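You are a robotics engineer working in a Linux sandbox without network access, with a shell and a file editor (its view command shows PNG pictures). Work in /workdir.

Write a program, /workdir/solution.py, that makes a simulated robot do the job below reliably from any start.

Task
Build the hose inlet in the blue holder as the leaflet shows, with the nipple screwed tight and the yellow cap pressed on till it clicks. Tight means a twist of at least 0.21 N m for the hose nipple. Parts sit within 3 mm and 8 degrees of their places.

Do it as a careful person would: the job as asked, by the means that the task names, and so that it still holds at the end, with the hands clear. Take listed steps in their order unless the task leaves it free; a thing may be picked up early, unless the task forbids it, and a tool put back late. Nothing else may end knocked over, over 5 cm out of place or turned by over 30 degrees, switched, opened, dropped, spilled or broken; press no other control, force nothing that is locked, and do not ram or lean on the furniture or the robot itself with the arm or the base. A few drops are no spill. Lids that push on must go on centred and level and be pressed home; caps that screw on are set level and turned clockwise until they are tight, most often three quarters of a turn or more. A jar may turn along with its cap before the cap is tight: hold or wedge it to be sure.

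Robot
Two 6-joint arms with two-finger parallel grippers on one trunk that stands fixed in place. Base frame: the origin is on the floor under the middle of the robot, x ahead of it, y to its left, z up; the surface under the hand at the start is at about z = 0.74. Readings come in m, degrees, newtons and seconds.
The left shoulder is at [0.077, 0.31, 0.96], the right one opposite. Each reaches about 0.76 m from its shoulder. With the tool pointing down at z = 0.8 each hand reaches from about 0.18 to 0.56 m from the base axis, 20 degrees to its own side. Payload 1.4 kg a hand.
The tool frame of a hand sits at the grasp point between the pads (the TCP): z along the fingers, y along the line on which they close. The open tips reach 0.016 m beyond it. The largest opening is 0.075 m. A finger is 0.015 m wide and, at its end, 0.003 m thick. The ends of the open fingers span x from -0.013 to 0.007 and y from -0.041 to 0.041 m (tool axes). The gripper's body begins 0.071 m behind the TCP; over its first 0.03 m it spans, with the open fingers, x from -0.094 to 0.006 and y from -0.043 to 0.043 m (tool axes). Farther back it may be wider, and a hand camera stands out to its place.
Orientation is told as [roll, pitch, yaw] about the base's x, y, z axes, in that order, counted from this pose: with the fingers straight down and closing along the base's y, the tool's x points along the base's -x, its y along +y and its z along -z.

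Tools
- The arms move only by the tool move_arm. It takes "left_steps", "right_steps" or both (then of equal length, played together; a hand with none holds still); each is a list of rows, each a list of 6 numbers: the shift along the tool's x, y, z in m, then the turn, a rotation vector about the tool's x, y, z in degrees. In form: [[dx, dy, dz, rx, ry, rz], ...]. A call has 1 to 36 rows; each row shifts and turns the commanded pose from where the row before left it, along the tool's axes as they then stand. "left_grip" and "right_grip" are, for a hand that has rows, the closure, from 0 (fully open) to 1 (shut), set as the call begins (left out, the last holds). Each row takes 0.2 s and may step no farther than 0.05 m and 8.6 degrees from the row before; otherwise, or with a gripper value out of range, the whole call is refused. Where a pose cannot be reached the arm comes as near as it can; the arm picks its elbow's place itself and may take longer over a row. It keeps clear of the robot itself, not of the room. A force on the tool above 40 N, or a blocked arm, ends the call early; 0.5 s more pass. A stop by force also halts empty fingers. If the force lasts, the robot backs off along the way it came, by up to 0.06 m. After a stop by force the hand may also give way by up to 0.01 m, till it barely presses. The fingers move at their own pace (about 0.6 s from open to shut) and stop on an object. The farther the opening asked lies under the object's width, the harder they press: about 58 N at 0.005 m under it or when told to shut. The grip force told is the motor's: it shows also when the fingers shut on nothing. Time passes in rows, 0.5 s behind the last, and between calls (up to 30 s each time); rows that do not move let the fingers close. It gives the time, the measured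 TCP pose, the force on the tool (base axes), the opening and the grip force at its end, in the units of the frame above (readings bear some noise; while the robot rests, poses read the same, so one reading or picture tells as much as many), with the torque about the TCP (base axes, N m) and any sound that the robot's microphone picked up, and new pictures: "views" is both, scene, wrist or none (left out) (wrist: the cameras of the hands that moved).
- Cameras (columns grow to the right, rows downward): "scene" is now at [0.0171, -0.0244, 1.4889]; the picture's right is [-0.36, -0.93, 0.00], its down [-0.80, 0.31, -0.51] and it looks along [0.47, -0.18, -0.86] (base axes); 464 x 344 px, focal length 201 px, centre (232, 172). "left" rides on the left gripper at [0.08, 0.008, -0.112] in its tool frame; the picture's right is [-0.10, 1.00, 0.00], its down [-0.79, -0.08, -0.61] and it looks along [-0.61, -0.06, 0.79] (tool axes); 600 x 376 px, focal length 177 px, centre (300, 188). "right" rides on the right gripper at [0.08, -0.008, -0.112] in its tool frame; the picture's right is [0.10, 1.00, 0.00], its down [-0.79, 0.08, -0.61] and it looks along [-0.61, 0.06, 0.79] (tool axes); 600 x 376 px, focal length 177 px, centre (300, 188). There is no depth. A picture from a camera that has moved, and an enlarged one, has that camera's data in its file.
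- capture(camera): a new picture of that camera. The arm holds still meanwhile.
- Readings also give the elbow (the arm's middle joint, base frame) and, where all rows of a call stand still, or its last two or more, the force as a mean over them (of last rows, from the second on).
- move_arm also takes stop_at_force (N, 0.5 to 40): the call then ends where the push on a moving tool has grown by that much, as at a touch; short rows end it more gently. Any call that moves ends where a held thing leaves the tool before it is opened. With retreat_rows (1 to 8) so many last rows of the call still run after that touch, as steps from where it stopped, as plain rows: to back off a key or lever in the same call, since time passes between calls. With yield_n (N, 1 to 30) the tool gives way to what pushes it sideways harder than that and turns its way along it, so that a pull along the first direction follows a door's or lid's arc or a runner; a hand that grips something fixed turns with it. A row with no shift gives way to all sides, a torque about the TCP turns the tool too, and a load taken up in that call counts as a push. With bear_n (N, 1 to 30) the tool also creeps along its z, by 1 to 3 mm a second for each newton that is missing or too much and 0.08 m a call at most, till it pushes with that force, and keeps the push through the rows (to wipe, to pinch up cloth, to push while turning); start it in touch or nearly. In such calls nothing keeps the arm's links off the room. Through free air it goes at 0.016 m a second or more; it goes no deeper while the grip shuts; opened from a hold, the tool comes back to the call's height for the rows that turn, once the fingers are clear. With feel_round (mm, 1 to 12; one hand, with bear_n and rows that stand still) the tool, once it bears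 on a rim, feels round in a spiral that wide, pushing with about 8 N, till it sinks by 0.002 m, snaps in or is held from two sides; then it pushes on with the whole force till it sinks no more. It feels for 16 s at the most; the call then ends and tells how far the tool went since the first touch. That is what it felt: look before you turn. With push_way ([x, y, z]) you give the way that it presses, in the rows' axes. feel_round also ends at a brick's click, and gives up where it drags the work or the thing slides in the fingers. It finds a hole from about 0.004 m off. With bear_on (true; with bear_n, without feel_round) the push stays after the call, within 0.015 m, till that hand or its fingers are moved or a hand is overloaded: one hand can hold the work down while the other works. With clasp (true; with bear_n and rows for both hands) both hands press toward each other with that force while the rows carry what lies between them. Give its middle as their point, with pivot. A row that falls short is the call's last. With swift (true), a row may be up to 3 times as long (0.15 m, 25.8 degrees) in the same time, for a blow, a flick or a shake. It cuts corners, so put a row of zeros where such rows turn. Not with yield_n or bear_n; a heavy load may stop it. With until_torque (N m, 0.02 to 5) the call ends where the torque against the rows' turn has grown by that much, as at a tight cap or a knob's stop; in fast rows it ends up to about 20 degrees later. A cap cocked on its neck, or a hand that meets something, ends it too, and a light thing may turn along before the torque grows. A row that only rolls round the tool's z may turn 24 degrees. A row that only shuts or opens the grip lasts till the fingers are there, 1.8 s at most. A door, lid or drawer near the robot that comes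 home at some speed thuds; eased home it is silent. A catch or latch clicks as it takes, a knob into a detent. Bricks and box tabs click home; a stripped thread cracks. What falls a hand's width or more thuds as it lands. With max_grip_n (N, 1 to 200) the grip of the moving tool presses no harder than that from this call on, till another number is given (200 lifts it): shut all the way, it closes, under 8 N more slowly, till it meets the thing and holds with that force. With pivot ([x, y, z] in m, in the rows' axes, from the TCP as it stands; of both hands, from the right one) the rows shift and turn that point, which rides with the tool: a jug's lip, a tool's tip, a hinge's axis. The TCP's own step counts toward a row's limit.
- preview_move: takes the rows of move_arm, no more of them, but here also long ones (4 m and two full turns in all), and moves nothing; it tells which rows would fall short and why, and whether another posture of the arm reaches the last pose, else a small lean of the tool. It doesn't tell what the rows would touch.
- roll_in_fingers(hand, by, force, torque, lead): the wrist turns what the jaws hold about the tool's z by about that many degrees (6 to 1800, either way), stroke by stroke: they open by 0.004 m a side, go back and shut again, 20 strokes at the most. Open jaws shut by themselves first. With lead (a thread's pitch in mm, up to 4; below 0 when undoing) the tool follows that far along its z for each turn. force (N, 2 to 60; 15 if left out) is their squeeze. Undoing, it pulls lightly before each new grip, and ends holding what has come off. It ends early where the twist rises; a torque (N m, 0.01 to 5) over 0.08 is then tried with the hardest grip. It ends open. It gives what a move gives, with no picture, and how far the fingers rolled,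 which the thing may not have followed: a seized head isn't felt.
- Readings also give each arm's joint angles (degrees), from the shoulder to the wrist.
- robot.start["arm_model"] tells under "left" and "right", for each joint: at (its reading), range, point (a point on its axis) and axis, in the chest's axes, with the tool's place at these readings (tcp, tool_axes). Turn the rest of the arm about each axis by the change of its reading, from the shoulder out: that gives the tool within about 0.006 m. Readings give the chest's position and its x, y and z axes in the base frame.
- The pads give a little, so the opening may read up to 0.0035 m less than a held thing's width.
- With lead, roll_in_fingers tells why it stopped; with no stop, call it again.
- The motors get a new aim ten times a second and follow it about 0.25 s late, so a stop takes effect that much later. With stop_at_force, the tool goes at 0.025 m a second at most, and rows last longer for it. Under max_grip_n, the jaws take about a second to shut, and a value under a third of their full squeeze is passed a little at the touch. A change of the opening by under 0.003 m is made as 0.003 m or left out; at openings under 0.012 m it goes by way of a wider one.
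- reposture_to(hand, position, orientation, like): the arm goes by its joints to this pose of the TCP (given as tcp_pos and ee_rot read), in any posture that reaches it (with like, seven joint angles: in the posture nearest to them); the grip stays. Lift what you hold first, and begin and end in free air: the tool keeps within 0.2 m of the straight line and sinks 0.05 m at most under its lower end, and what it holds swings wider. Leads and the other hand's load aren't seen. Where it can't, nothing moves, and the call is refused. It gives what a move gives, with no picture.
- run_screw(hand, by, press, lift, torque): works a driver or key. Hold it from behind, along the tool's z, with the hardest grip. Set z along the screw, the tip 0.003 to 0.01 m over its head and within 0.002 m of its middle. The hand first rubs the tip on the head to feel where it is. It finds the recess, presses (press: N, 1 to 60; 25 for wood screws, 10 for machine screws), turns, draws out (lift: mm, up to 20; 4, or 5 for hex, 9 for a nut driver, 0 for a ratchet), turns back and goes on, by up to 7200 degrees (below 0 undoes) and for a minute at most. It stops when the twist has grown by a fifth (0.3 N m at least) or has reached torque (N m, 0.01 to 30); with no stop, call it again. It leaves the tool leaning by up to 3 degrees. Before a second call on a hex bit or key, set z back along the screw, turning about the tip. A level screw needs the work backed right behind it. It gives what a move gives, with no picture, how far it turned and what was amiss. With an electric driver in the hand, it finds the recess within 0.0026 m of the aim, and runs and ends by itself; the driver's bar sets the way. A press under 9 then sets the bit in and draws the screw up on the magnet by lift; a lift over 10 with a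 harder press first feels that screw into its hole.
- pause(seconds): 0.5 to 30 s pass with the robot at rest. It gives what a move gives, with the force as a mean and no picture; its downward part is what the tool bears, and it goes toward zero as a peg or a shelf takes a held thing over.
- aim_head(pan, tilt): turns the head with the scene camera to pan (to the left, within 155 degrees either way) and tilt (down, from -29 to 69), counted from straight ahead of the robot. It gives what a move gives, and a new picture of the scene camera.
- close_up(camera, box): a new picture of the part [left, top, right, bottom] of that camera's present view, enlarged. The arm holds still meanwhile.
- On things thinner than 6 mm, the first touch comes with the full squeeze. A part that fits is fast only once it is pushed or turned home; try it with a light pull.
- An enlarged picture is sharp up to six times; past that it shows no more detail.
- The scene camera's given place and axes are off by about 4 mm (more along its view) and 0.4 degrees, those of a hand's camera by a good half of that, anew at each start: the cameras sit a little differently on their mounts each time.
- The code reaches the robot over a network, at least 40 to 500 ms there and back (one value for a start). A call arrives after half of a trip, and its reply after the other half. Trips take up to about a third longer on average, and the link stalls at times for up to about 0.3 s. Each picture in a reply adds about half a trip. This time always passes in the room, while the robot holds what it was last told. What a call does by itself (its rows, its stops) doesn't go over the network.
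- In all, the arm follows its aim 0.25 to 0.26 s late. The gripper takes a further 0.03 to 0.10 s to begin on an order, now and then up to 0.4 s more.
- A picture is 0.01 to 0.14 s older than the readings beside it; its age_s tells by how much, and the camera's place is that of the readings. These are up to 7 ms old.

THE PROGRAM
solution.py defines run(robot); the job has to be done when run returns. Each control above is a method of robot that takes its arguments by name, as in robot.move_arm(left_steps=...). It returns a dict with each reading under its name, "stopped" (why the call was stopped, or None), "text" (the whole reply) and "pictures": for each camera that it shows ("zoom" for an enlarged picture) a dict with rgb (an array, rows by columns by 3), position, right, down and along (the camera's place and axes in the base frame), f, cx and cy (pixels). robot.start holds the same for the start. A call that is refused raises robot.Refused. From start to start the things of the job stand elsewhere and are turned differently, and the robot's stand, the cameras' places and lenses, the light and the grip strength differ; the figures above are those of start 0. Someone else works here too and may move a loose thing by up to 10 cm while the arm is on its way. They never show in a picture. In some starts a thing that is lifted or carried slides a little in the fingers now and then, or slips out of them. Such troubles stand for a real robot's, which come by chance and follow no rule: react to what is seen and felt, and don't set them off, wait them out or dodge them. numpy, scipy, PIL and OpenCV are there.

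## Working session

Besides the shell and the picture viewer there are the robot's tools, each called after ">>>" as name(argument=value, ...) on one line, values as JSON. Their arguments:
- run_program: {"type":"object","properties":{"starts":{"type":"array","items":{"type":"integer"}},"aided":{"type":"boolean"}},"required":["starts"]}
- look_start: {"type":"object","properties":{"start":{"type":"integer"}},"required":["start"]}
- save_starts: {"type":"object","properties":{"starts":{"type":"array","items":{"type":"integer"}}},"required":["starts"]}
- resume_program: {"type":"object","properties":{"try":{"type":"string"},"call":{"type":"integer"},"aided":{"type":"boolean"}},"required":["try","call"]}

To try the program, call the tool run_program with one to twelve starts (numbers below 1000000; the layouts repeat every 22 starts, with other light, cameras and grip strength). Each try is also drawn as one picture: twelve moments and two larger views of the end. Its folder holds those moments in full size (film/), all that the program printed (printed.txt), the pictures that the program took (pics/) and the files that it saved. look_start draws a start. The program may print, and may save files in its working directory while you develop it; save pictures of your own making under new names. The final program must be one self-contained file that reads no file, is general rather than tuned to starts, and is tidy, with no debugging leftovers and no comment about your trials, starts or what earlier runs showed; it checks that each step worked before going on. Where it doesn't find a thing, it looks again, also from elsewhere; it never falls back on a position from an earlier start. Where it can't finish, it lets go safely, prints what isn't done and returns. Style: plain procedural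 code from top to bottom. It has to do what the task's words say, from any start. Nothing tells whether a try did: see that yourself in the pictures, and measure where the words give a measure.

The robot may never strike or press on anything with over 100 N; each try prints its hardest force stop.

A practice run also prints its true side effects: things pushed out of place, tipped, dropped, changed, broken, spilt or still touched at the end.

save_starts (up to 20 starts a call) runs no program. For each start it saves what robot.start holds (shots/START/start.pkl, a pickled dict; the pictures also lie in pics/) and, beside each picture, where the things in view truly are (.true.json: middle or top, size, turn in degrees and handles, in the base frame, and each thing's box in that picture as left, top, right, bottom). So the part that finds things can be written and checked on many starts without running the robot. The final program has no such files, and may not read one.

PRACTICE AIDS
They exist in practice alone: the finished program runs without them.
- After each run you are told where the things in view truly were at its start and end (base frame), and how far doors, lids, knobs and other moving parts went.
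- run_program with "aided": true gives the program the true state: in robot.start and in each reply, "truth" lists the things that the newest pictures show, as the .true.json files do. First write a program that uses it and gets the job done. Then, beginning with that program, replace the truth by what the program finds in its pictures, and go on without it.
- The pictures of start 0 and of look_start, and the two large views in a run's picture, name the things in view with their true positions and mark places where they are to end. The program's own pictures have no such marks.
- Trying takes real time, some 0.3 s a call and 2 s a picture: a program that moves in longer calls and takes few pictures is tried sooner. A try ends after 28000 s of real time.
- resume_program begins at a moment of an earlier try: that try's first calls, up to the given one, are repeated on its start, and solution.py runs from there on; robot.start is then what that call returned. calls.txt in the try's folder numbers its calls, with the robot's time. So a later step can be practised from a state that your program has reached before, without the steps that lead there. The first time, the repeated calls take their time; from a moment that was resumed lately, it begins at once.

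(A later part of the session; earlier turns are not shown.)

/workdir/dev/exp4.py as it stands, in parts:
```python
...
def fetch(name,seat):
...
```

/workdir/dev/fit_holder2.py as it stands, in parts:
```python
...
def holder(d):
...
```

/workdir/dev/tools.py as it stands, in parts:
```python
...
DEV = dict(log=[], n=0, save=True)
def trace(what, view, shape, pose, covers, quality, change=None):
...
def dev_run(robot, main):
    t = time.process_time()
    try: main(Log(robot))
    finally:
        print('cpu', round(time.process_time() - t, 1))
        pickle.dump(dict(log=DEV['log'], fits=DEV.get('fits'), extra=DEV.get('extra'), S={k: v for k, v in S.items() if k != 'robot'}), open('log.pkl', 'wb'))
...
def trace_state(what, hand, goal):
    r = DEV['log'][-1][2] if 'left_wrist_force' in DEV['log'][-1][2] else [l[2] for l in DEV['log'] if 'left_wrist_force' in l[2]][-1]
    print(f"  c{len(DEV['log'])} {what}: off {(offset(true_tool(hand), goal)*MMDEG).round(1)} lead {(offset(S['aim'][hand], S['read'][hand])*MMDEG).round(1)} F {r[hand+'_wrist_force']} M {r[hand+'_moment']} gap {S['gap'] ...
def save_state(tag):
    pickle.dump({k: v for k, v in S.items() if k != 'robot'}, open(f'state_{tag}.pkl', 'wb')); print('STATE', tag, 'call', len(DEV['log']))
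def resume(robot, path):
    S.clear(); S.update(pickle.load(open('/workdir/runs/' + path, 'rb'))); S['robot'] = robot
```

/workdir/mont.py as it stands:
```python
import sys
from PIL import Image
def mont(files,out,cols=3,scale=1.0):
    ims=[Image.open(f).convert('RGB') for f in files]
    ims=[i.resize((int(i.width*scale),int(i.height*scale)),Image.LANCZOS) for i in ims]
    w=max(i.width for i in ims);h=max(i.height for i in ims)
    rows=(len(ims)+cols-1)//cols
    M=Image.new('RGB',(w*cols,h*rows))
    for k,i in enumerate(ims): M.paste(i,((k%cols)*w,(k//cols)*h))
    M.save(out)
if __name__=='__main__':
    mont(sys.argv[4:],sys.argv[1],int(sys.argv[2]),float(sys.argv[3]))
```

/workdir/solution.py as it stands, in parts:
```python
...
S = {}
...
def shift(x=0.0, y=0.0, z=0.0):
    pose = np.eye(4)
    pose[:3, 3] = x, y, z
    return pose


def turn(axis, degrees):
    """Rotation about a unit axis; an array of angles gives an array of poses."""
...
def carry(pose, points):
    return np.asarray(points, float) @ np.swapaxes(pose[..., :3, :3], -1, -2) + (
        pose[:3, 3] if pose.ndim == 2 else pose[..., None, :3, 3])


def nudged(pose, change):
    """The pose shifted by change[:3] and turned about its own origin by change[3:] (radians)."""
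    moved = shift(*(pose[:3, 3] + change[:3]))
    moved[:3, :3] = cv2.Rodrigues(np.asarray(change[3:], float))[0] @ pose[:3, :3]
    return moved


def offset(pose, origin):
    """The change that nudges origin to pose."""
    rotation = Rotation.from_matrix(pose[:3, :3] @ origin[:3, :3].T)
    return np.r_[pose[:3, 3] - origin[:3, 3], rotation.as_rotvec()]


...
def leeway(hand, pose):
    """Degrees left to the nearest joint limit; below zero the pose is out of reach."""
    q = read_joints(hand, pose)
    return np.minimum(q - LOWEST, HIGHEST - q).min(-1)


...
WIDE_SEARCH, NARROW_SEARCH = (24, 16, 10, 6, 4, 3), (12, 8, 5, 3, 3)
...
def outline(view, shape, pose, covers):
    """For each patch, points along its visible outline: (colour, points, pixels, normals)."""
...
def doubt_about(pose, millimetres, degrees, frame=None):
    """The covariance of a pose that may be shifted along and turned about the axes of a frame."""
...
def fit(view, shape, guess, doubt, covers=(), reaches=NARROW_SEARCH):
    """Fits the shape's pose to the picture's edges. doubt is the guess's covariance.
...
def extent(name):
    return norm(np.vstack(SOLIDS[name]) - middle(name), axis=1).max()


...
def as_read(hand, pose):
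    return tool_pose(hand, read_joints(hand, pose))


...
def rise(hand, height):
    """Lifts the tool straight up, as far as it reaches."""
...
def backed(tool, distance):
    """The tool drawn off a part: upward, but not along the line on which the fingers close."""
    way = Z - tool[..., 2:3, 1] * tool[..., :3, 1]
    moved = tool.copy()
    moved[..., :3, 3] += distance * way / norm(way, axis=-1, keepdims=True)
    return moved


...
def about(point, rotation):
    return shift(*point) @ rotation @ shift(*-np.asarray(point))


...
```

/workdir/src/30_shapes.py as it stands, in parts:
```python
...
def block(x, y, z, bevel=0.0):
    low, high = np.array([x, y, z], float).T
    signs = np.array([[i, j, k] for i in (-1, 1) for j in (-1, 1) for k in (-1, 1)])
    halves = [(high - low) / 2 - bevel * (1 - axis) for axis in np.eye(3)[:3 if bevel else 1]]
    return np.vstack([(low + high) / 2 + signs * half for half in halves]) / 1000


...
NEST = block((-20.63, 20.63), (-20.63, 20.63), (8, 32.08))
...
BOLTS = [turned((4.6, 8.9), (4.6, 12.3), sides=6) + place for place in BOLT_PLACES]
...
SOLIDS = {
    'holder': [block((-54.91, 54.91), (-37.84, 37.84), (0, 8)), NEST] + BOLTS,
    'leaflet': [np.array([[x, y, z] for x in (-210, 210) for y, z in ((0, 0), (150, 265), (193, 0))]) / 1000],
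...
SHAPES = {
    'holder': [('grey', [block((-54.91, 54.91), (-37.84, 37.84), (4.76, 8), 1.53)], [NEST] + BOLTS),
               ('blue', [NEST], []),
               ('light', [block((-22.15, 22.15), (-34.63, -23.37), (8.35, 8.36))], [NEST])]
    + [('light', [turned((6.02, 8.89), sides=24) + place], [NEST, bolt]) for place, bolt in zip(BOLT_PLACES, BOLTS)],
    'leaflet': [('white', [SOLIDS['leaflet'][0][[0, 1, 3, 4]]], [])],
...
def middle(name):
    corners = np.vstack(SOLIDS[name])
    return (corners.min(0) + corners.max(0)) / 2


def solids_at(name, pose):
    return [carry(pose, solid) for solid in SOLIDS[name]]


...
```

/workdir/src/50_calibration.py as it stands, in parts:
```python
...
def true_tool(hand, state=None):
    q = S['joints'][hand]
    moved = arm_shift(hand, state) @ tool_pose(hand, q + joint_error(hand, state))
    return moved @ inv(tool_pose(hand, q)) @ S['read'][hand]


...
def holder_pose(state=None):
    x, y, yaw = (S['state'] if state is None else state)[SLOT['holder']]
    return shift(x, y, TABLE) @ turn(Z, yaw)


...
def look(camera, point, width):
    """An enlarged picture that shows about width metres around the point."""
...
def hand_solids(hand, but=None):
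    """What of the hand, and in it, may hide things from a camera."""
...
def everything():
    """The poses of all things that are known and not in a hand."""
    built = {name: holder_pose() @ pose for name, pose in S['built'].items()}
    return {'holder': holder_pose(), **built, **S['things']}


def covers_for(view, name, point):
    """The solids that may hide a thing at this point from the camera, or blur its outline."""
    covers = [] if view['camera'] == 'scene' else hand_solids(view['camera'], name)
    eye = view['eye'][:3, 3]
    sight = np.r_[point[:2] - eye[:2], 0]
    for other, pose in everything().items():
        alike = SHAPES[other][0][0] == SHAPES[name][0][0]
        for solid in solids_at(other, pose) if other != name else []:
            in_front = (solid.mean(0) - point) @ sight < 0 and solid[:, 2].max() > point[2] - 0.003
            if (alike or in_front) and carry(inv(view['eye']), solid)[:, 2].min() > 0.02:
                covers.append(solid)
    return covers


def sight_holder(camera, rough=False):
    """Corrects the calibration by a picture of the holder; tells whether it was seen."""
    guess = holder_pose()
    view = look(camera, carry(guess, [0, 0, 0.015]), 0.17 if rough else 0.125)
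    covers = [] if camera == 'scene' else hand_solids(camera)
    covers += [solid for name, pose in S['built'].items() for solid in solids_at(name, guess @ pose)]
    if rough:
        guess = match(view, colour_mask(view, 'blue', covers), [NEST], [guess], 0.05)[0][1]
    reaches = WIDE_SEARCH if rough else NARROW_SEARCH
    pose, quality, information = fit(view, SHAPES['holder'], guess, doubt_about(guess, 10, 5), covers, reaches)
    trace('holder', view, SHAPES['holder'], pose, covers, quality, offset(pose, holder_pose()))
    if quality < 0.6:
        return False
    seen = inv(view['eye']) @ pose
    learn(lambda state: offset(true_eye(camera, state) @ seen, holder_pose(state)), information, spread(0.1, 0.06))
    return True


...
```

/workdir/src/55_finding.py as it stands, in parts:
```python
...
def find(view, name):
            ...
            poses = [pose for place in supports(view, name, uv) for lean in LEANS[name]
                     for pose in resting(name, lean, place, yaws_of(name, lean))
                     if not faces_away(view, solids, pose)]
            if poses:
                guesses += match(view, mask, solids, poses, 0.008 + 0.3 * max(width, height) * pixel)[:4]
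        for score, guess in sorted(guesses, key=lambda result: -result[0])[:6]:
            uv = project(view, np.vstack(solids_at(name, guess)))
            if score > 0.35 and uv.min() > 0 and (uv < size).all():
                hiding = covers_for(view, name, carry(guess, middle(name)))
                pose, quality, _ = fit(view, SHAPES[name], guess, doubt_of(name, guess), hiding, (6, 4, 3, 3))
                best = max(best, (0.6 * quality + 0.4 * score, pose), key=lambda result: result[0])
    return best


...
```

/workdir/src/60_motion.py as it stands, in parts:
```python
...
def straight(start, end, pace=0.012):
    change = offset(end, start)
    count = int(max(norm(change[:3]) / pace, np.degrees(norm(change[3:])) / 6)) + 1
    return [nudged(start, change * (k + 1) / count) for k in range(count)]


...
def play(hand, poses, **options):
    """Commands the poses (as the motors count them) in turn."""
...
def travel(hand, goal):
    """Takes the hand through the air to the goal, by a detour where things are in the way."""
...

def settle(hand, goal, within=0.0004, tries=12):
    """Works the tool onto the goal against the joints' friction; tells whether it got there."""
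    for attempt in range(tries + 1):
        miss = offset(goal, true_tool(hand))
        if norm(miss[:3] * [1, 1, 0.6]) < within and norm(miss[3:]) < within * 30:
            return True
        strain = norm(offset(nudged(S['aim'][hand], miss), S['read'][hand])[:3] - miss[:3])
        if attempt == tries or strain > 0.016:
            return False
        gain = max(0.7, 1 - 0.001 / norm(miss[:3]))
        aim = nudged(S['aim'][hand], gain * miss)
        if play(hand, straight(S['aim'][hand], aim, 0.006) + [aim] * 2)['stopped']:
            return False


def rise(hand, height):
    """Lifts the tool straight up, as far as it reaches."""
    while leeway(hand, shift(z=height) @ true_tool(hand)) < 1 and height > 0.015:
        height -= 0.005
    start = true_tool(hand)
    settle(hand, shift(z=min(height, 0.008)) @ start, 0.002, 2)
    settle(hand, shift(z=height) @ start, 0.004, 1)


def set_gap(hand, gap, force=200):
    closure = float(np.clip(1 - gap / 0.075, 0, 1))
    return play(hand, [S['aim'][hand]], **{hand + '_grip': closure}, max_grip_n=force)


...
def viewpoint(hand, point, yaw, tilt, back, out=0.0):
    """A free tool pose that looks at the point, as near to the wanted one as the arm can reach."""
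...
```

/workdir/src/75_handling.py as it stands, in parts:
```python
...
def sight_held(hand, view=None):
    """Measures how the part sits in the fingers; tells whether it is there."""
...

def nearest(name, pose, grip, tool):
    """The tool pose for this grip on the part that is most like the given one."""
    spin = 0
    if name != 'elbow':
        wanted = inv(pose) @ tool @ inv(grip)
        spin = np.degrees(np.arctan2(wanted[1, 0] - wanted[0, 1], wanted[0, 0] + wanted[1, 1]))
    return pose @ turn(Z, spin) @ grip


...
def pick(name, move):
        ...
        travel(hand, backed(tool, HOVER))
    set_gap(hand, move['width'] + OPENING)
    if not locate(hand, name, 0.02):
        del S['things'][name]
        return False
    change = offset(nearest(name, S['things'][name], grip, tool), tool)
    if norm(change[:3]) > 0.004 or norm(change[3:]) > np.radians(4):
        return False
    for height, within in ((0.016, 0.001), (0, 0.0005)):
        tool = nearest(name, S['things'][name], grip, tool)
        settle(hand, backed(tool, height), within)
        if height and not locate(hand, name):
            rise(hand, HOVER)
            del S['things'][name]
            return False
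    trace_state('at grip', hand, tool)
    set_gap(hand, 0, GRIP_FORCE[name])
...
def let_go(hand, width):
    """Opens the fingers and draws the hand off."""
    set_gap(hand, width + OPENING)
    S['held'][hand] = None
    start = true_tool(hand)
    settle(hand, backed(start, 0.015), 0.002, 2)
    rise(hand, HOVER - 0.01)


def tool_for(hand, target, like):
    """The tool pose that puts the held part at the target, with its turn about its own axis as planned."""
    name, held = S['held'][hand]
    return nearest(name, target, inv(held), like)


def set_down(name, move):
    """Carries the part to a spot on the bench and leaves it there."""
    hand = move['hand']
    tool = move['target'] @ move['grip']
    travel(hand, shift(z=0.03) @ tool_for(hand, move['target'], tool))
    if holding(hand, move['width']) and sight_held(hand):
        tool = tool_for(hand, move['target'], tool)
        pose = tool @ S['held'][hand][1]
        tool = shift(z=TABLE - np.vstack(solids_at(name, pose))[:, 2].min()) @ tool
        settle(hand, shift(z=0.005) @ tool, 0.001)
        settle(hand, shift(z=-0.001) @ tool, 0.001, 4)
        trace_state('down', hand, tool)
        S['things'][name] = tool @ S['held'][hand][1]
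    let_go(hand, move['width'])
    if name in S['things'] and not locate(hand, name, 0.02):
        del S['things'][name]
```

```bash
cd /workdir && python - <<'E'
p='src/30_shapes.py'; s=open(p).read()
s=s.replace("""    'holder': [block((-54.91, 54.91), (-37.84, 37.84), (0, 8)), NEST] + BOLTS,""","""    'holder': [block((-54.91, 54.91), (-37.84, 37.84), (0, 8))] + BOLTS
    + [carry(turn(Z, side), block((14, 20.63), (-20.63, 20.63), (8, 32.08))) for side in (0, 90, 180, 270)],""")
open(p,'w').write(s)
p='src/50_calibration.py'; s=open(p).read()
old=s[s.index("def covers_for"):s.index("def sight_holder")]
s=s.replace(old,'''def covers_for(view, name, pose):
    """The solids that may hide a thing with this pose from the camera, or blur its outline."""
    covers = [] if view['camera'] == 'scene' else hand_solids(view['camera'], name)
    point, bottom = carry(pose, middle(name)), np.vstack(solids_at(name, pose))[:, 2].min()
    sight = (point - view['eye'][:3, 3]) * [1, 1, 0]
    for other, place in everything().items():
        alike = SHAPES[other][0][0] == SHAPES[name][0][0]
        for solid in solids_at(other, place) if other != name and other not in INSIDE else []:
            in_front = (solid.mean(0) - point) @ sight < 0 and solid[:, 2].max() > bottom + 0.002
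            if (alike or in_front) and carry(inv(view['eye']), solid)[:, 2].min() > 0.02:
                covers.append(solid)
    return covers


''')
s=s.replace("other != name and other not in INSIDE else []","other != name else []")
open(p,'w').write(s)
p='src/55_finding.py'; s=open(p).read()
s=s.replace("covers_for(view, name, carry(guess, middle(name)))","covers_for(view, name, guess)")
open(p,'w').write(s)
p='src/75_handling.py'; s=open(p).read()
s=s.replace("covers_for(view, name, point)","covers_for(view, name, guess)")
s=s.replace('''def nearest(name''','''def sight_built(hand, name, millimetres, degrees):
    """Measures a part that sits in the holder. Returns the quality of the fit."""
    guess = holder_pose() @ S['built'][name]
    view = look(hand, carry(guess, middle(name)), 2.4 * extent(name) + 0.01)
    covers = covers_for(view, name, guess)
    pose, quality, _ = fit(view, SHAPES[name], guess, doubt_about(guess, millimetres, degrees), covers, WIDE_SEARCH[1:])
    trace('built ' + name, view, SHAPES[name], pose, covers, quality, offset(inv(holder_pose()) @ pose, np.eye(4)))
    if quality > 0.5:
        S['built'][name] = inv(holder_pose()) @ pose
    return quality


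def nearest(name''')
open(p,'w').write(s)
p='src/60_motion.py'; s=open(p).read()
old=s[s.index("def settle"):s.index("def rise")]
s=s.replace(old,'''def settle(hand, goal, across, along=None, tries=25):
    """Works the tool onto the goal against the joints' friction; tells whether it got there.

    across and along are the tolerances sideways and in height.
    """
    along = along or across
    for attempt in range(tries + 1):
        miss = offset(goal, true_tool(hand))
        if norm(miss[:2]) < across and abs(miss[2]) < along and norm(miss[3:]) < max(0.015, 20 * across):
            return True
        lead = offset(S['aim'][hand], S['read'][hand])[:3]
        if attempt == tries or norm(lead) > 0.022:
            return False
        aim = nudged(S['aim'][hand], max(0.5, 1 - 0.0015 / norm(miss[:3])) * miss)
        if play(hand, straight(S['aim'][hand], aim, 0.006) + [aim])['stopped']:
            return False


''')
s=s.replace("""0.002, 2)
    settle(hand, shift(z=height) @ start, 0.004, 1)""","""0.003, tries=2)
    settle(hand, shift(z=height) @ start, 0.004, tries=1)""")
open(p,'w').write(s)
p='src/75_handling.py'; s=open(p).read()
s=s.replace("settle(hand, backed(start, 0.015), 0.002, 2)","settle(hand, backed(start, 0.015), 0.003, tries=2)")
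s=s.replace("settle(hand, shift(z=0.005) @ tool, 0.001)","settle(hand, shift(z=0.005) @ tool, 0.002)")
s=s.replace("settle(hand, shift(z=-0.001) @ tool, 0.001, 4)","settle(hand, shift(z=-0.002) @ tool, 0.002, 0.001, 3)")
s=s.replace("((0.016, 0.001), (0, 0.0005))","((0.016, 0.002), (0, 0.0007))")
open(p,'w').write(s)
E
sed -n '1,/^def main/p' dev/exp4.py | head -n -1 > dev/common.py
cat > dev/exp6.py <<'E'
def main(robot):
    resume(robot,'014_start1/state_elbow.pkl'); hand='right'
    S['built']['elbow']=shift(z=0.02); sight_built(hand,'elbow',(1,1,0.1),(0.2,0.2,2))
    name='strainer'
    mouth=lambda: holder_pose()@S['built']['elbow']@shift(z=0.042)
    move=fetch(name,mouth()@shift(z=-0.011)); hand=move['hand']
    like=move['target']@move['grip']
    travel(hand,shift(z=0.015)@tool_for(hand,mouth(),like))
    sight_holder(hand); sight_held(hand)
    settle(hand,shift(z=0.003)@tool_for(hand,mouth(),like),0.001); 
    sight_holder(hand); sight_held(hand)
    for d in (-0.004,-0.009):
        tool=tool_for(hand,mouth()@shift(z=d),like); settle(hand,tool,0.001); trace_state(f'in {d}',hand,tool)
    S['like']=like; S['hand']=hand; save_state('strainer_in')
    tool=tool_for(hand,mouth()@shift(z=-0.0105),like); settle(hand,tool,0.0004,0.0007); trace_state('rim',hand,tool)
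    look(hand,mouth()[:3,3],0.05)
    set_gap(hand,0.026); look(hand,mouth()[:3,3],0.05)
    let_go(hand,0.018); sight_holder(hand); sight_built(hand,'elbow',(1,1,0.1),(0.2,0.2,2))
    look(hand,mouth()[:3,3],0.05)
    for v in ((0,10,0.1,0.0),(70,10,0.06,-0.04),(0,0,0.04,-0.04)):
        travel(hand,viewpoint(hand,mouth()[:3,3],*v)); sight_holder(hand); DEV.setdefault('extra',[]).append((look(hand,mouth()[:3,3],0.04),mouth()))
    save_state('strainer')
def run(robot): dev_run(robot,main)
E
cat src/*.py dev/tools.py dev/common.py dev/exp6.py > solution.py
```

```text
(no output)
```

>>> resume_program(try="014_start1", call=93)

```text
start 1: the program ran to its end; ended at 293 s after 68 calls; force stops 0; side effects: none; picture: runs/017_start1/film.png
truly, at the start (base frame, m): inlet elbow middle [0.436, -0.133, 0.761], turned 6.0 degrees; fibre gasket middle [0.453, 0.225, 0.761], turned -93.0 degrees; hose nipple middle [0.592, 0.094, 0.753], turned 118.0 degrees; dust cap middle [0.329, 0.039, 0.75], turned -76.0 degrees; inlet parts board middle [0.453, 0.225, 0.751], turned -93.0 degrees
truly, at the end (base frame, m): inlet elbow middle [0.45, -0.012, 0.781], turned -90.0 degrees; mesh strainer middle [0.45, 0.001, 0.783], turned -159.0 degrees; fibre gasket middle [0.453, 0.225, 0.761], turned -93.0 degrees; hose nipple middle [0.592, 0.094, 0.753], turned 118.0 degrees; inlet parts board middle [0.453, 0.225, 0.751], turned -93.0 degrees; leaflet middle [0.748, -0.024, 0.873], turned -93.0 degrees
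  [1] c1 built elbow right q=0.82 [-0.3 -0.1 20.   0.  -0.  -0.4]
  plan strainer cost 0.4 st 1/2 slant 15 from [0.518 0.078 0.767] tilt 15 to [0.45  0.    0.818] tilt 15
  [2] c6 strainer left q=0.00 [0. 0. 0. 0. 0. 0.]
  [3] c9 strainer scene q=0.93 
  plan strainer cost 0.3 st 1/2 slant 10 from [0.531 0.127 0.766] tilt 10 to [ 0.451 -0.     0.818] tilt 10
  [4] c12 strainer left q=0.95 [-0.3  2.5 -0.3  0.5 -0.3  0.5]
  [5] c16 strainer left q=0.89 [-0.1 -0.3 -0.2  0.5 -0.2  0. ]
  c17 at grip: off [-0.6 -0.3  0.2 -0.3 -0.2  0.1] lead [ 0.5 -0.3  0.2  0.2  0.2 -0.2] F [0.9, -0.5, -0.6] M [0.05, 0.01, 0.05] gap 0.0312 grip 0.1
  c18 gripped: off [-0.3 -0.3  0.6 -0.3 -0.2 -0.2] lead [ 0.2 -0.3 -0.2  0.2  0.2  0.1] F [-1.2, -0.1, -0.3] M [0.03, 0.0, 0.01] gap 0.0167 grip 11.0
  [6] c22 held strainer left q=0.88 [-0.2  0.5  0.5 -1.2 -1.7 -0.7]
  [7] c24 holder left q=0.99 [ 0.1 -2.2  0.9 -0.1  0.2 -0.2]
  [8] c25 held strainer left q=0.99 [ 0.5 -0.4 -0.2  0.1  1.4  0.1]
  [9] c28 holder left q=0.98 [-0.  -0.   0.1  0.1  0.2  0.1]
  [10] c29 held strainer left q=0.98 [ 0.2 -0.  -0.1 -0.2 -0.2 -0.2]
  c32 in -0.004: off [ 0.2  0.3 -0.   0.   0.   0.2] lead [-0.2 -1.5 -0.3 -0.2  0.3 -0.1] F [1.2, -0.2, -0.2] M [0.04, 0.05, -0.01] gap 0.0167 grip 11.1
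  c35 in -0.009: off [-0.7 -0.4 -0.  -0.   0.1  0. ] lead [ 0.6 -0.9 -1.1  0.   0.  -0.2] F [-1.6, 1.3, 0.6] M [0.01, 0.02, -0.02] gap 0.0167 grip 11.3
STATE strainer_in call 35
  c47 rim: off [-0.1 -0.1  0.4  0.1 -0.1 -0.1] lead [ 0.6 -1.5  0.5 -0.   0.2  0.2] F [-1.3, 0.9, -0.6] M [0.01, -0.04, -0.03] gap 0.0167 grip 11.2
  [11] c57 holder left q=0.99 [0.7 0.4 0.5 0.  0.1 0. ]
  [12] c58 built elbow left q=0.87 [-0.7  0.  20.   0.  -0.1 -0.1]
  [13] c61 holder left q=0.94 [ 1.5  1.6 -0.   0.1  0.   0.1]
  [14] c64 holder left q=0.97 [ 1.5  2.3 -0.3  0.  -0.   0. ]
  [15] c67 holder left q=0.98 [-1.2 -2.9  0.4 -0.1  0.1 -0.3]
STATE strainer call 68
cpu 2.6
```

```bash
cd /workdir && ls runs/017_start1/pics | grep png | tr '\n' ' '; F=$(ls runs/017_start1/pics/*zoom.png | tail -11); python mont.py /tmp/a.png 3 0.8 runs/017_start1/fit_00[568].jpg runs/017_start1/fit_010.jpg $(echo $F | cut -d' ' -f1,2,4,5,7,9,11)
```

```text
118_zoom.png 119_zoom.png 126_zoom.png 128_zoom.png 129_zoom.png 133_zoom.png 137_zoom.png 144_zoom.png 146_zoom.png 147_zoom.png 151_zoom.png 152_zoom.png 173_zoom.png 175_zoom.png 182_zoom.png 183_zoom.png 185_zoom.png 187_zoom.png 188_zoom.png 190_zoom.png 191_zoom.png 193_zoom.png 194_zoom.png 
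```

View /tmp/a.png

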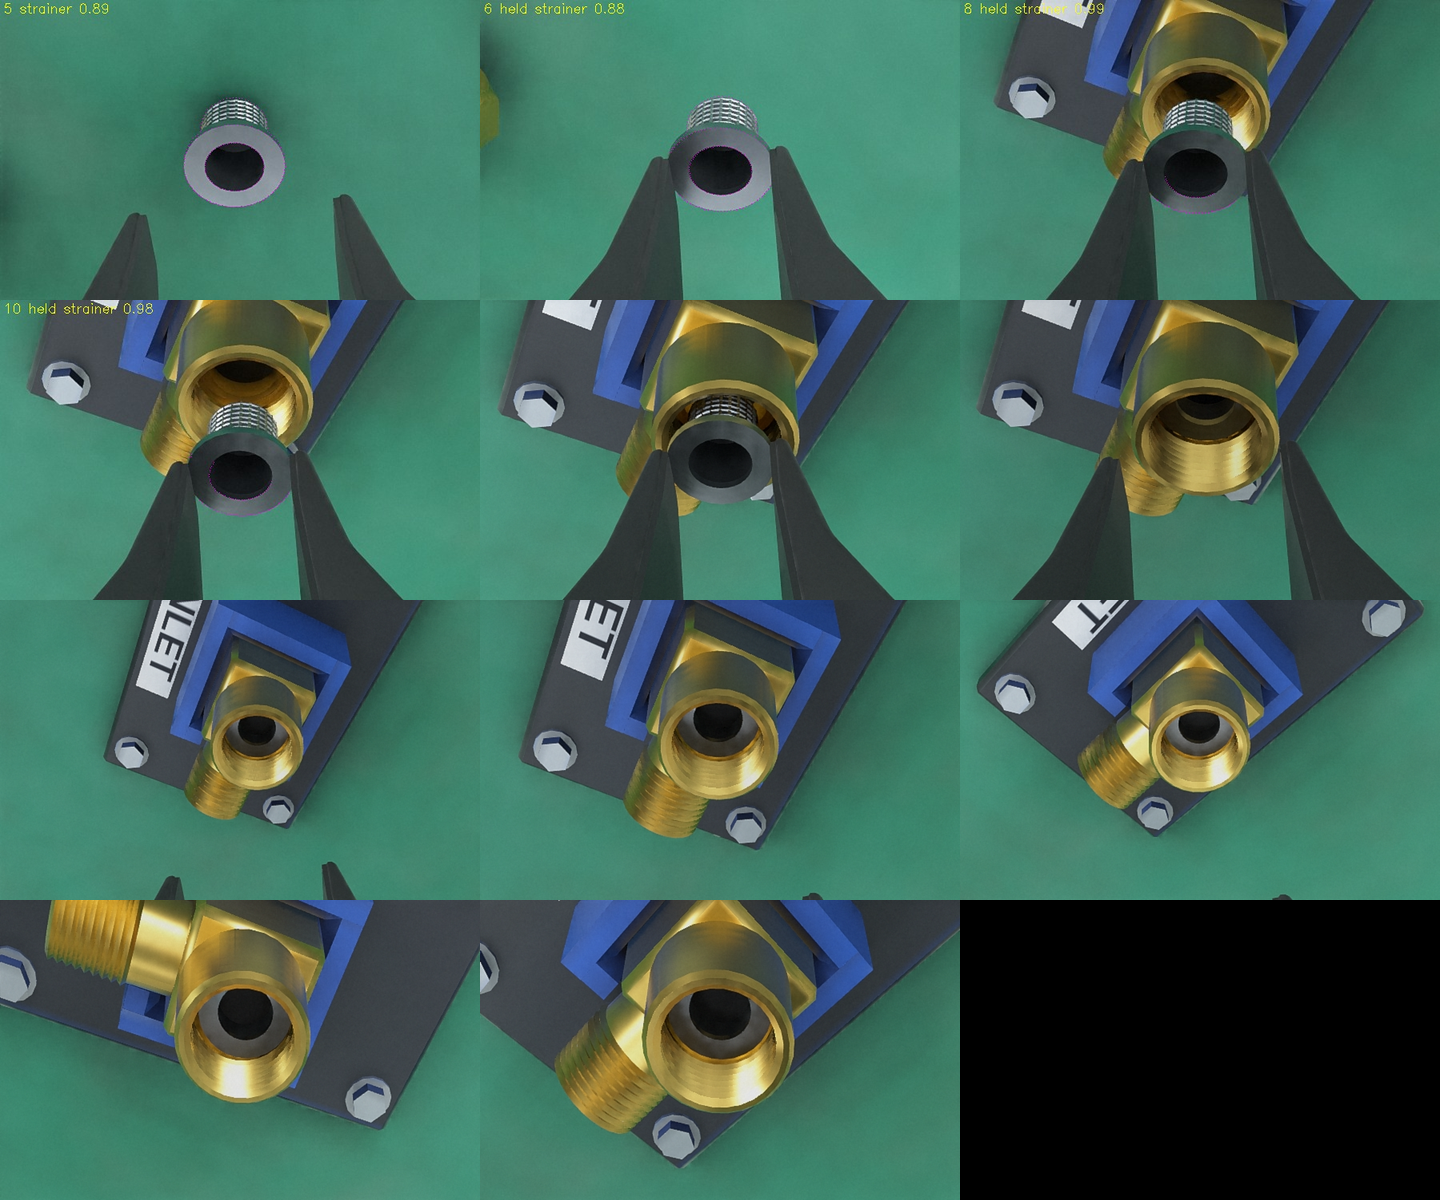

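```bash
cd /workdir && head -3 runs/017_start1/calls.txt; tail -2 runs/017_start1/calls.txt
cat >> dev/common.py <<'E'
def mouth(): return holder_pose()@S['built']['elbow']@shift(z=0.042)
E
cat > dev/exp7.py <<'E'
def main(robot):
    resume(robot,'017_start1/state_strainer.pkl'); hand='left'
    name='gasket'; rise(hand,0.03)
    move=fetch(name,mouth()@shift(z=0.002)); hand=move['hand']
    like=move['target']@move['grip']
    travel(hand,shift(z=0.022)@tool_for(hand,mouth(),like))
    sight_holder(hand); sight_held(hand)
    settle(hand,shift(z=0.007)@tool_for(hand,mouth(),like),0.001); 
    sight_holder(hand); sight_held(hand)
    S['like']=like; S['hand']=hand; save_state('gasket_in')
    tool=tool_for(hand,mouth()@shift(z=0.0015),like); settle(hand,tool,0.0004,0.0007); trace_state('rim',hand,tool)
    look(hand,mouth()[:3,3],0.05)
    set_gap(hand,0.026); look(hand,mouth()[:3,3],0.05)
    let_go(hand,0.018); sight_holder(hand); sight_built(hand,'elbow',(1,1,0.1),(0.2,0.2,2))
    look(hand,mouth()[:3,3],0.05)
    save_state('gasket')
    name='nipple'
    move=fetch(name,mouth()@shift(z=-0.002)); hand=move['hand']
    like=move['target']@move['grip']
    travel(hand,shift(z=0.022)@tool_for(hand,mouth(),like))
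    sight_holder(hand); sight_held(hand)
    settle(hand,shift(z=0.004)@tool_for(hand,mouth(),like),0.001); 
    sight_holder(hand); sight_held(hand)
    S['like']=like; S['hand']=hand; save_state('nipple_above')
def run(robot): dev_run(robot,main)
E
cat src/*.py dev/tools.py dev/common.py dev/exp7.py > solution.py
```

```text
1 2.8 s move_arm
2 6.9 s move_arm
3 8.4 s aim_head
160 291.7 s close_up
161 292.5 s close_up
```

>>> resume_program(try="017_start1", call=161)

```text
start 1: the program ran to its end; ended at 513 s after 128 calls; force stops 0; side effects: inlet tail is still touched; picture: runs/018_start1/film.png
truly, at the start (base frame, m): inlet elbow middle [0.436, -0.133, 0.761], turned 6.0 degrees; fibre gasket middle [0.453, 0.225, 0.761], turned -93.0 degrees; hose nipple middle [0.592, 0.094, 0.753], turned 118.0 degrees; dust cap middle [0.329, 0.039, 0.75], turned -76.0 degrees; inlet parts board middle [0.453, 0.225, 0.751], turned -93.0 degrees
truly, at the end (base frame, m): inlet elbow middle [0.45, -0.012, 0.781], turned -90.0 degrees; mesh strainer middle [0.45, 0.001, 0.783], turned -164.0 degrees; fibre gasket middle [0.45, 0.001, 0.792], turned -119.0 degrees; hose nipple middle [0.45, 0.001, 0.832], turned -163.0 degrees; dust cap middle [0.329, 0.039, 0.75], turned -76.0 degrees; inlet parts board middle [0.452, 0.227, 0.751], turned -93.0 degrees; leaflet middle [0.748, -0.024, 0.873], turned -93.0 degrees
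.3  0.4]
  [11] c51 nipple left q=0.90 [-0.3 -2.4 -0.6 -0.6 -0.7 -0.2]
  c58 at grip: off [-0.5 -0.   0.1  0.1  0.1  0.1] lead [ 1.3 -1.2  1.7  0.1 -0.1 -0.2] F [-0.6, -0.7, 0.1] M [-0.01, -0.01, -0.02] gap 0.0258 grip 0.1
  c59 gripped: off [ 0.2 -0.   2.4  0.1 -0.1  0.1] lead [ 0.7 -1.2 -0.6  0.1  0.1 -0.1] F [1.8, -0.3, 1.2] M [0.0, 0.03, 0.0] gap 0.0118 grip 32.4
  [12] c63 held nipple left q=0.94 [ 0.3  0.4  0.6  0.7  0.  -0.3]
  [13] c65 held nipple left q=0.90 [-0.4  0.  -0.  -1.  -0.6  0.1]
  c69 down: off [ 0.6 -1.7  1.1 -0.4 -0.2 -0.1] lead [-0.1  1.8 -5.5  0.5  0.4  0.1] F [-1.6, 2.7, 2.5] M [-0.01, 0.04, -0.02] gap 0.0118 grip 32.5
  [14] c75 nipple left q=0.82 [ 2.7 -0.3 -0.1 -3.9  4.5  1.9]
  plan nipple cost 5.3 st 27/77 slant 50 from [ 0.33  -0.071  0.762] tilt 39 to [ 0.322 -0.067  0.779] tilt 50
  [15] c80 nipple right q=0.83 [-2.   1.7 -1.   0.2  0.8  0.5]
  [16] c83 nipple right q=0.80 [ 0.   0.2 -1.  -2.8  3.9 -0.4]
  c88 at grip: off [-0.3  0.5  0.4  0.2  0.   0.2] lead [ 1.1 -0.2  1.  -0.1  0.1 -0.1] F [-2.7, -1.1, 1.0] M [-0.03, -0.01, 0.01] gap 0.0262 grip 0.0
  c89 gripped: off [ 0.7  0.2 -0.  -0.1 -0.1  0.1] lead [ 0.   0.1  1.4  0.1  0.3 -0. ] F [1.0, 0.0, 0.8] M [0.01, -0.02, 0.02] gap 0.0118 grip 35.7
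  [17] c93 held nipple right q=0.97 [-0.2 -0.   0.5  2.7 -0.5  2.3]
  [18] c95 held nipple right q=0.89 [1.2 0.8 0.7 3.2 0.7 3.7]
  c98 down: off [-1.1 -0.2 -1.3  0.3  0.2  0.3] lead [ 0.7  0.6  2.5  0.7  0.1 -0.1] F [-0.8, 0.4, -0.5] M [-0.01, 0.0, 0.01] gap 0.0118 grip 35.6
  [19] c104 nipple right q=0.93 [-0.7  0.3 -1.1  0.2 -0.1 55.9]
  plan nipple cost 0.2 st 1/2 slant 10 from [ 0.319 -0.06   0.781] tilt 10 to [ 0.45  -0.     0.842] tilt 10
  [20] c107 nipple right q=0.92 [-0.7  1.9  0.3 -0.3  0.4  1.6]
  [21] c109 nipple right q=0.88 [-0.7 -0.3  0.1 -0.2  0.3 -0.1]
  c112 at grip: off [-0.4  0.1  0.4  0.1  0.1  0. ] lead [ 0.1 -2.3 -0.2 -0.2  0.3  0. ] F [1.0, 0.2, 0.4] M [0.02, 0.01, -0.01] gap 0.0258 grip 0.0
  c113 gripped: off [-1.3 -0.2 -0.6 -0.1  0.2  0.2] lead [ 0.9 -2.1  0.8  0.   0.2 -0.2] F [0.3, -0.4, 0.8] M [-0.01, 0.0, 0.04] gap 0.0118 grip 32.3
  [22] c117 held nipple right q=0.99 [ 0.1 -0.3  0.   0.1  0.8  0. ]
  [23] c119 holder right q=0.95 [ 0.8 -0.6  0.6  0.   0.  -0.1]
  [24] c120 held nipple right q=0.89 [-0.1  0.1  0.1  0.1 -0.2 -0.4]
  [25] c127 holder right q=0.97 [-0.4  0.4 -0.2  0.   0.   0. ]
  [26] c128 held nipple right q=0.92 [-0.1  0.   0.1  0.   0.1 -0.1]
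STATE nipple_above call 128
cpu 16.4
```

```bash
cd /workdir && head -24 runs/018_start1/printed.txt; ls runs/018_start1/pics | grep png | tr '\n' ' '; F=$(ls runs/018_start1/pics/*zoom.png); python mont.py /tmp/a.png 4 0.7 runs/018_start1/fit_00[2357].jpg $(echo $F | cut -d' ' -f8,9,12)  runs/018_start1/fit_01[1246789].jpg runs/018_start1/fit_02[246].jpg
```

```text
  plan gasket cost 0.7 st 1/2 slant 10 from [0.451 0.227 0.775] tilt 10 to [0.451 0.    0.819] tilt 10
  [1] c5 gasket left q=1.00 [ 1.   1.5 -0.7  0.1  0.3 -1.1]
  [2] c8 gasket left q=1.00 [-0.5 -0.7 -0.7  0.3  0.5  1.7]
  c10 at grip: off [ 0.1  0.3  0.7 -0.1 -0.1  0. ] lead [-1.4 -0.4 -1.5  0.3  0.2  0. ] F [-0.3, -0.2, 1.5] M [0.02, 0.0, 0.03] gap 0.0308 grip 0.0
  c11 gripped: off [-0.1  0.3 -1.   0.1 -0.2  0. ] lead [-1.2 -0.4  0.2  0.   0.4 -0. ] F [0.1, 0.1, 1.4] M [0.01, -0.01, -0.05] gap 0.0171 grip 7.2
  [3] c15 held gasket left q=1.00 [ 0.7  0.1  0.2 -0.2  0.5  1. ]
  [4] c17 holder left q=0.96 [ 0.3  0.3 -0.4  0.1 -0.   0. ]
  [5] c18 held gasket left q=1.00 [-0.1 -0.  -0.1 -0.1  0.2  0.5]
  [6] c22 holder left q=0.97 [-0.6 -0.6 -0.1  0.1  0.  -0. ]
  [7] c23 held gasket left q=0.99 [-0.1 -0.   0.2 -0.1 -0.3 -0.2]
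STATE gasket_in call 23
  c33 rim: off [ 0.3  0.1  0.6 -0.   0.   0. ] lead [-2.4 -0.2 -5.5  0.5  0.6  0. ] F [0.7, -0.9, 1.7] M [0.03, -0.01, 0.0] gap 0.0171 grip 7.3
  [8] c43 holder left q=0.97 [ 0.5  0.7  0.3 -0.  -0.   0. ]
  [9] c44 built elbow left q=0.90 [-0.7  0.1 20.   0.  -0.2  0.3]
STATE gasket call 45
  plan nipple cost 8.9 st 38/77 slant 105 from [0.593 0.101 0.762] tilt 21 to [ 0.322 -0.064  0.763] tilt 15
  [10] c48 nipple left q=0.93 [ 1.2 -1.  -1.2  0.6 -0.3  0.4]
  [11] c51 nipple left q=0.90 [-0.3 -2.4 -0.6 -0.6 -0.7 -0.2]
  c58 at grip: off [-0.5 -0.   0.1  0.1  0.1  0.1] lead [ 1.3 -1.2  1.7  0.1 -0.1 -0.2] F [-0.6, -0.7, 0.1] M [-0.01, -0.01, -0.02] gap 0.0258 grip 0.1
  c59 gripped: off [ 0.2 -0.   2.4  0.1 -0.1  0.1] lead [ 0.7 -1.2 -0.6  0.1  0.1 -0.1] F [1.8, -0.3, 1.2] M [0.0, 0.03, 0.0] gap 0.0118 grip 32.4
  [12] c63 held nipple left q=0.94 [ 0.3  0.4  0.6  0.7  0.  -0.3]
  [13] c65 held nipple left q=0.90 [-0.4  0.  -0.  -1.  -0.6  0.1]
  c69 down: off [ 0.6 -1.7  1.1 -0.4 -0.2 -0.1] lead [-0.1  1.8 -5.5  0.5  0.4  0.1] F [-1.6, 2.7, 2.5] M [-0.01, 0.04, -0.02] gap 0.0118 grip 32.5
  [14] c75 nipple left q=0.82 [ 2.7 -0.3 -0.1 -3.9  4.5  1.9]
196_zoom.png 202_zoom.png 205_zoom.png 213_zoom.png 215_zoom.png 216_zoom.png 220_zoom.png 221_zoom.png 233_zoom.png 235_zoom.png 243_zoom.png 244_zoom.png 245_zoom.png 248_zoom.png 251_zoom.png 264_zoom.png 267_zoom.png 277_zoom.png 283_zoom.png 286_zoom.png 297_zoom.png 299_zoom.png 309_zoom.png 312_zoom.png 314_zoom.png 322_zoom.png 325_zoom.png 326_zoom.png 333_zoom.png 334_zoom.png 
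```

View /tmp/a.png

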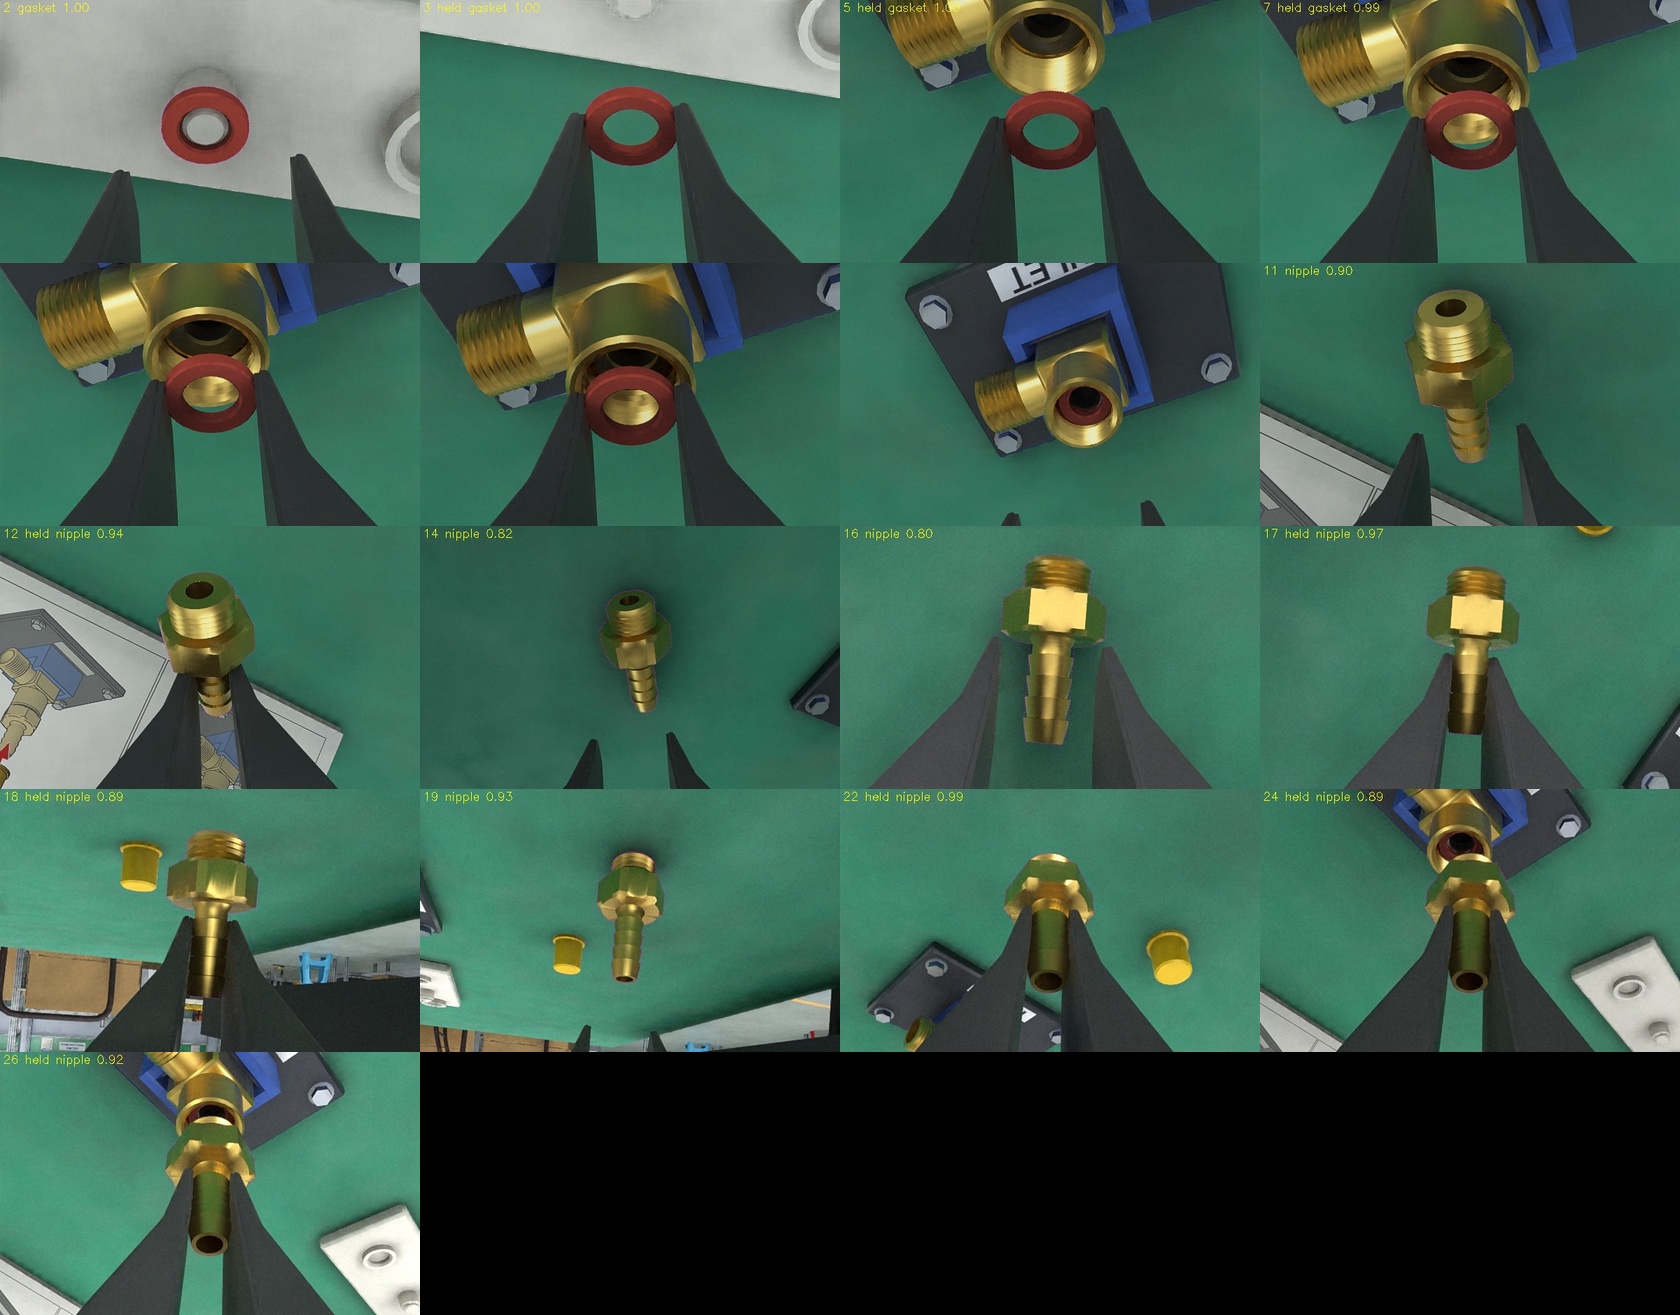

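```bash
cd /workdir && cat > dev/exp8.py <<'E'
def arc(hand,tool,axis,a,b,press,step=5,**k):
    n=max(1,int(np.ceil(abs(b-a)/step)))
    poses=[as_read(hand,shift(z=-press)@about(axis,turn(Z,t))@tool) for t in np.linspace(a,b,n+1)]
    return play(hand,straight(S['aim'][hand],poses[0])+poses[1:],**k)
def main(robot):
    resume(robot,'018_start1/state_nipple_above.pkl'); hand=S['hand']; like=S['like']
    tool=tool_for(hand,mouth(),like); axis=mouth()[:3,3]
    print('range',[t for t in range(-180,180,10) if leeway(hand,about(axis,turn(Z,t))@tool)>3])
    settle(hand,shift(z=0.001)@tool,0.0005,0.001); trace_state('above',hand,tool)
    for d in (2,4,6):
        settle(hand,shift(z=-d/1000)@tool,0.0005,tries=2); trace_state(f'd{d}',hand,tool)
    sight_held(hand)
    for a in range(0,-90,-15):
        if leeway(hand,about(axis,turn(Z,a-15))@tool)<3: break
        arc(hand,tool,axis,a,a-15,0.008); trace_state(f'a{a-15}',hand,about(axis,turn(Z,a-15))@tool); end=a-15
    S['built']['nipple']=inv(holder_pose())@true_tool(hand)@S['held'][hand][1]
    arc(hand,tool,axis,end,end,0.002)
    set_gap(hand,0.024); S['held'][hand]=None; sight_holder(hand); sight_built(hand,'nipple',(1,1,2),(3,3,10))
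    S['tool']=tool; S['end']=end; save_state('nipple_in')
def run(robot): dev_run(robot,main)
E
cat src/*.py dev/tools.py dev/common.py dev/exp8.py > solution.py; tail -1 runs/018_start1/calls.txt
```

```text
289 512.2 s close_up
```

>>> resume_program(try="018_start1", call=289)

```text
start 1: the program ran to its end; ended at 539 s after 19 calls; force stops 0; side effects: none; picture: runs/019_start1/film.png
truly, at the start (base frame, m): inlet elbow middle [0.436, -0.133, 0.761], turned 6.0 degrees; fibre gasket middle [0.453, 0.225, 0.761], turned -93.0 degrees; hose nipple middle [0.592, 0.094, 0.753], turned 118.0 degrees; dust cap middle [0.329, 0.039, 0.75], turned -76.0 degrees; inlet parts board middle [0.453, 0.225, 0.751], turned -93.0 degrees
truly, at the end (base frame, m): inlet elbow middle [0.45, -0.012, 0.781], turned -90.0 degrees; mesh strainer middle [0.45, 0.001, 0.783], turned -164.0 degrees; fibre gasket middle [0.45, 0.001, 0.792], turned -119.0 degrees; hose nipple middle [0.6, 0.101, 0.752], turned 129.0 degrees; inlet parts board middle [0.452, 0.227, 0.751], turned -93.0 degrees; leaflet middle [0.748, -0.024, 0.873], turned -93.0 degrees
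range [-120, -110, -100, -90, -80, -70, -60, -50, -40, -30, -20, -10, 0, 10, 20, 30, 40, 50, 60, 70, 80, 90, 100]
  c2 above: off [-0.1 -0.2  2.   0.2 -0.1  0. ] lead [ 1.5 -0.7  0.9 -0.   0.3 -0. ] F [0.1, 0.9, -0.5] M [-0.02, 0.01, 0.02] gap 0.0 grip 9.5
  c4 d2: off [-0.1 -0.3  0.7  0.2  0.2 -0. ] lead [ 1.6 -0.3 -1.3 -0.2  0.2 -0. ] F [-1.0, -1.2, -0.7] M [-0.01, 0.0, -0.02] gap 0.0 grip 9.4
  c6 d4: off [-0.2  0.  -4.5 -0.2  0.2  0. ] lead [ 1.5 -0.7 -0.5  0.1  0.  -0.1] F [-1.8, -1.4, 0.0] M [0.03, 0.02, -0.01] gap 0.0 grip 9.7
  c8 d6: off [-0.1 -0.6 -6.6 -0.1  0.1 -0.1] lead [ 1.2 -0.7  0.1  0.1 -0.  -0. ] F [3.7, 3.3, -1.0] M [-0.04, -0.02, 0.0] gap 0.0 grip 9.8
  [1] c9 held nipple right q=0.06 [19.  -0.8  2.7 -0.  20.8 -0. ]
  c10 a-15: off [-1.   0.6 -7.7  0.   0.2  0.4] lead [ 1.  -0.6 -0.3 -0.  -0.2 -0.4] F [-3.9, -3.4, 0.7] M [-0.03, -0.01, 0.03] gap 0.0 grip 9.5
  c11 a-30: off [-1.1  0.6 -8.9  0.2  0.1  0.2] lead [ 1.1 -0.6  0.9 -0.2 -0.1 -0.2] F [-0.5, -0.3, 0.4] M [-0.03, 0.01, 0.05] gap 0.0 grip 9.8
  c12 a-45: off [-0.6  0.3 -8.4  0.   0.   0.3] lead [ 0.6 -0.3  0.4 -0.  -0.  -0.3] F [-5.2, -3.6, 0.4] M [-0.03, -0.01, 0.02] gap 0.0 grip 9.6
  c13 a-60: off [-0.4  2.1 -6.3  0.2 -0.1  0.3] lead [ 0.5 -2.1 -1.7 -0.2  0.1 -0.3] F [-2.1, -1.8, -0.2] M [0.02, -0.01, 0.03] gap 0.0 grip 9.3
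  c14 a-75: off [-0.6  1.4 -7.5 -0.  -0.2  0.1] lead [ 0.6 -1.4 -0.5  0.   0.2 -0.1] F [-3.5, -1.2, -0.1] M [0.06, -0.03, 0.03] gap 0.0 grip 8.8
  c15 a-90: off [-0.5  1.4 -7.   0.   0.1  0.3] lead [ 0.5 -1.4 -1.   0.  -0.1 -0.3] F [-3.0, -2.2, 0.3] M [0.02, 0.02, 0.02] gap 0.0 grip 9.5
  [2] c18 holder right q=0.93 [ 0.8 -0.9  0.   0.1 -0.1  0. ]
  [3] c19 built nipple right q=0.00 [ -2.2  -0.5  55.   -0.1   0.3 167.3]
STATE nipple_in call 19
cpu 0.4
```

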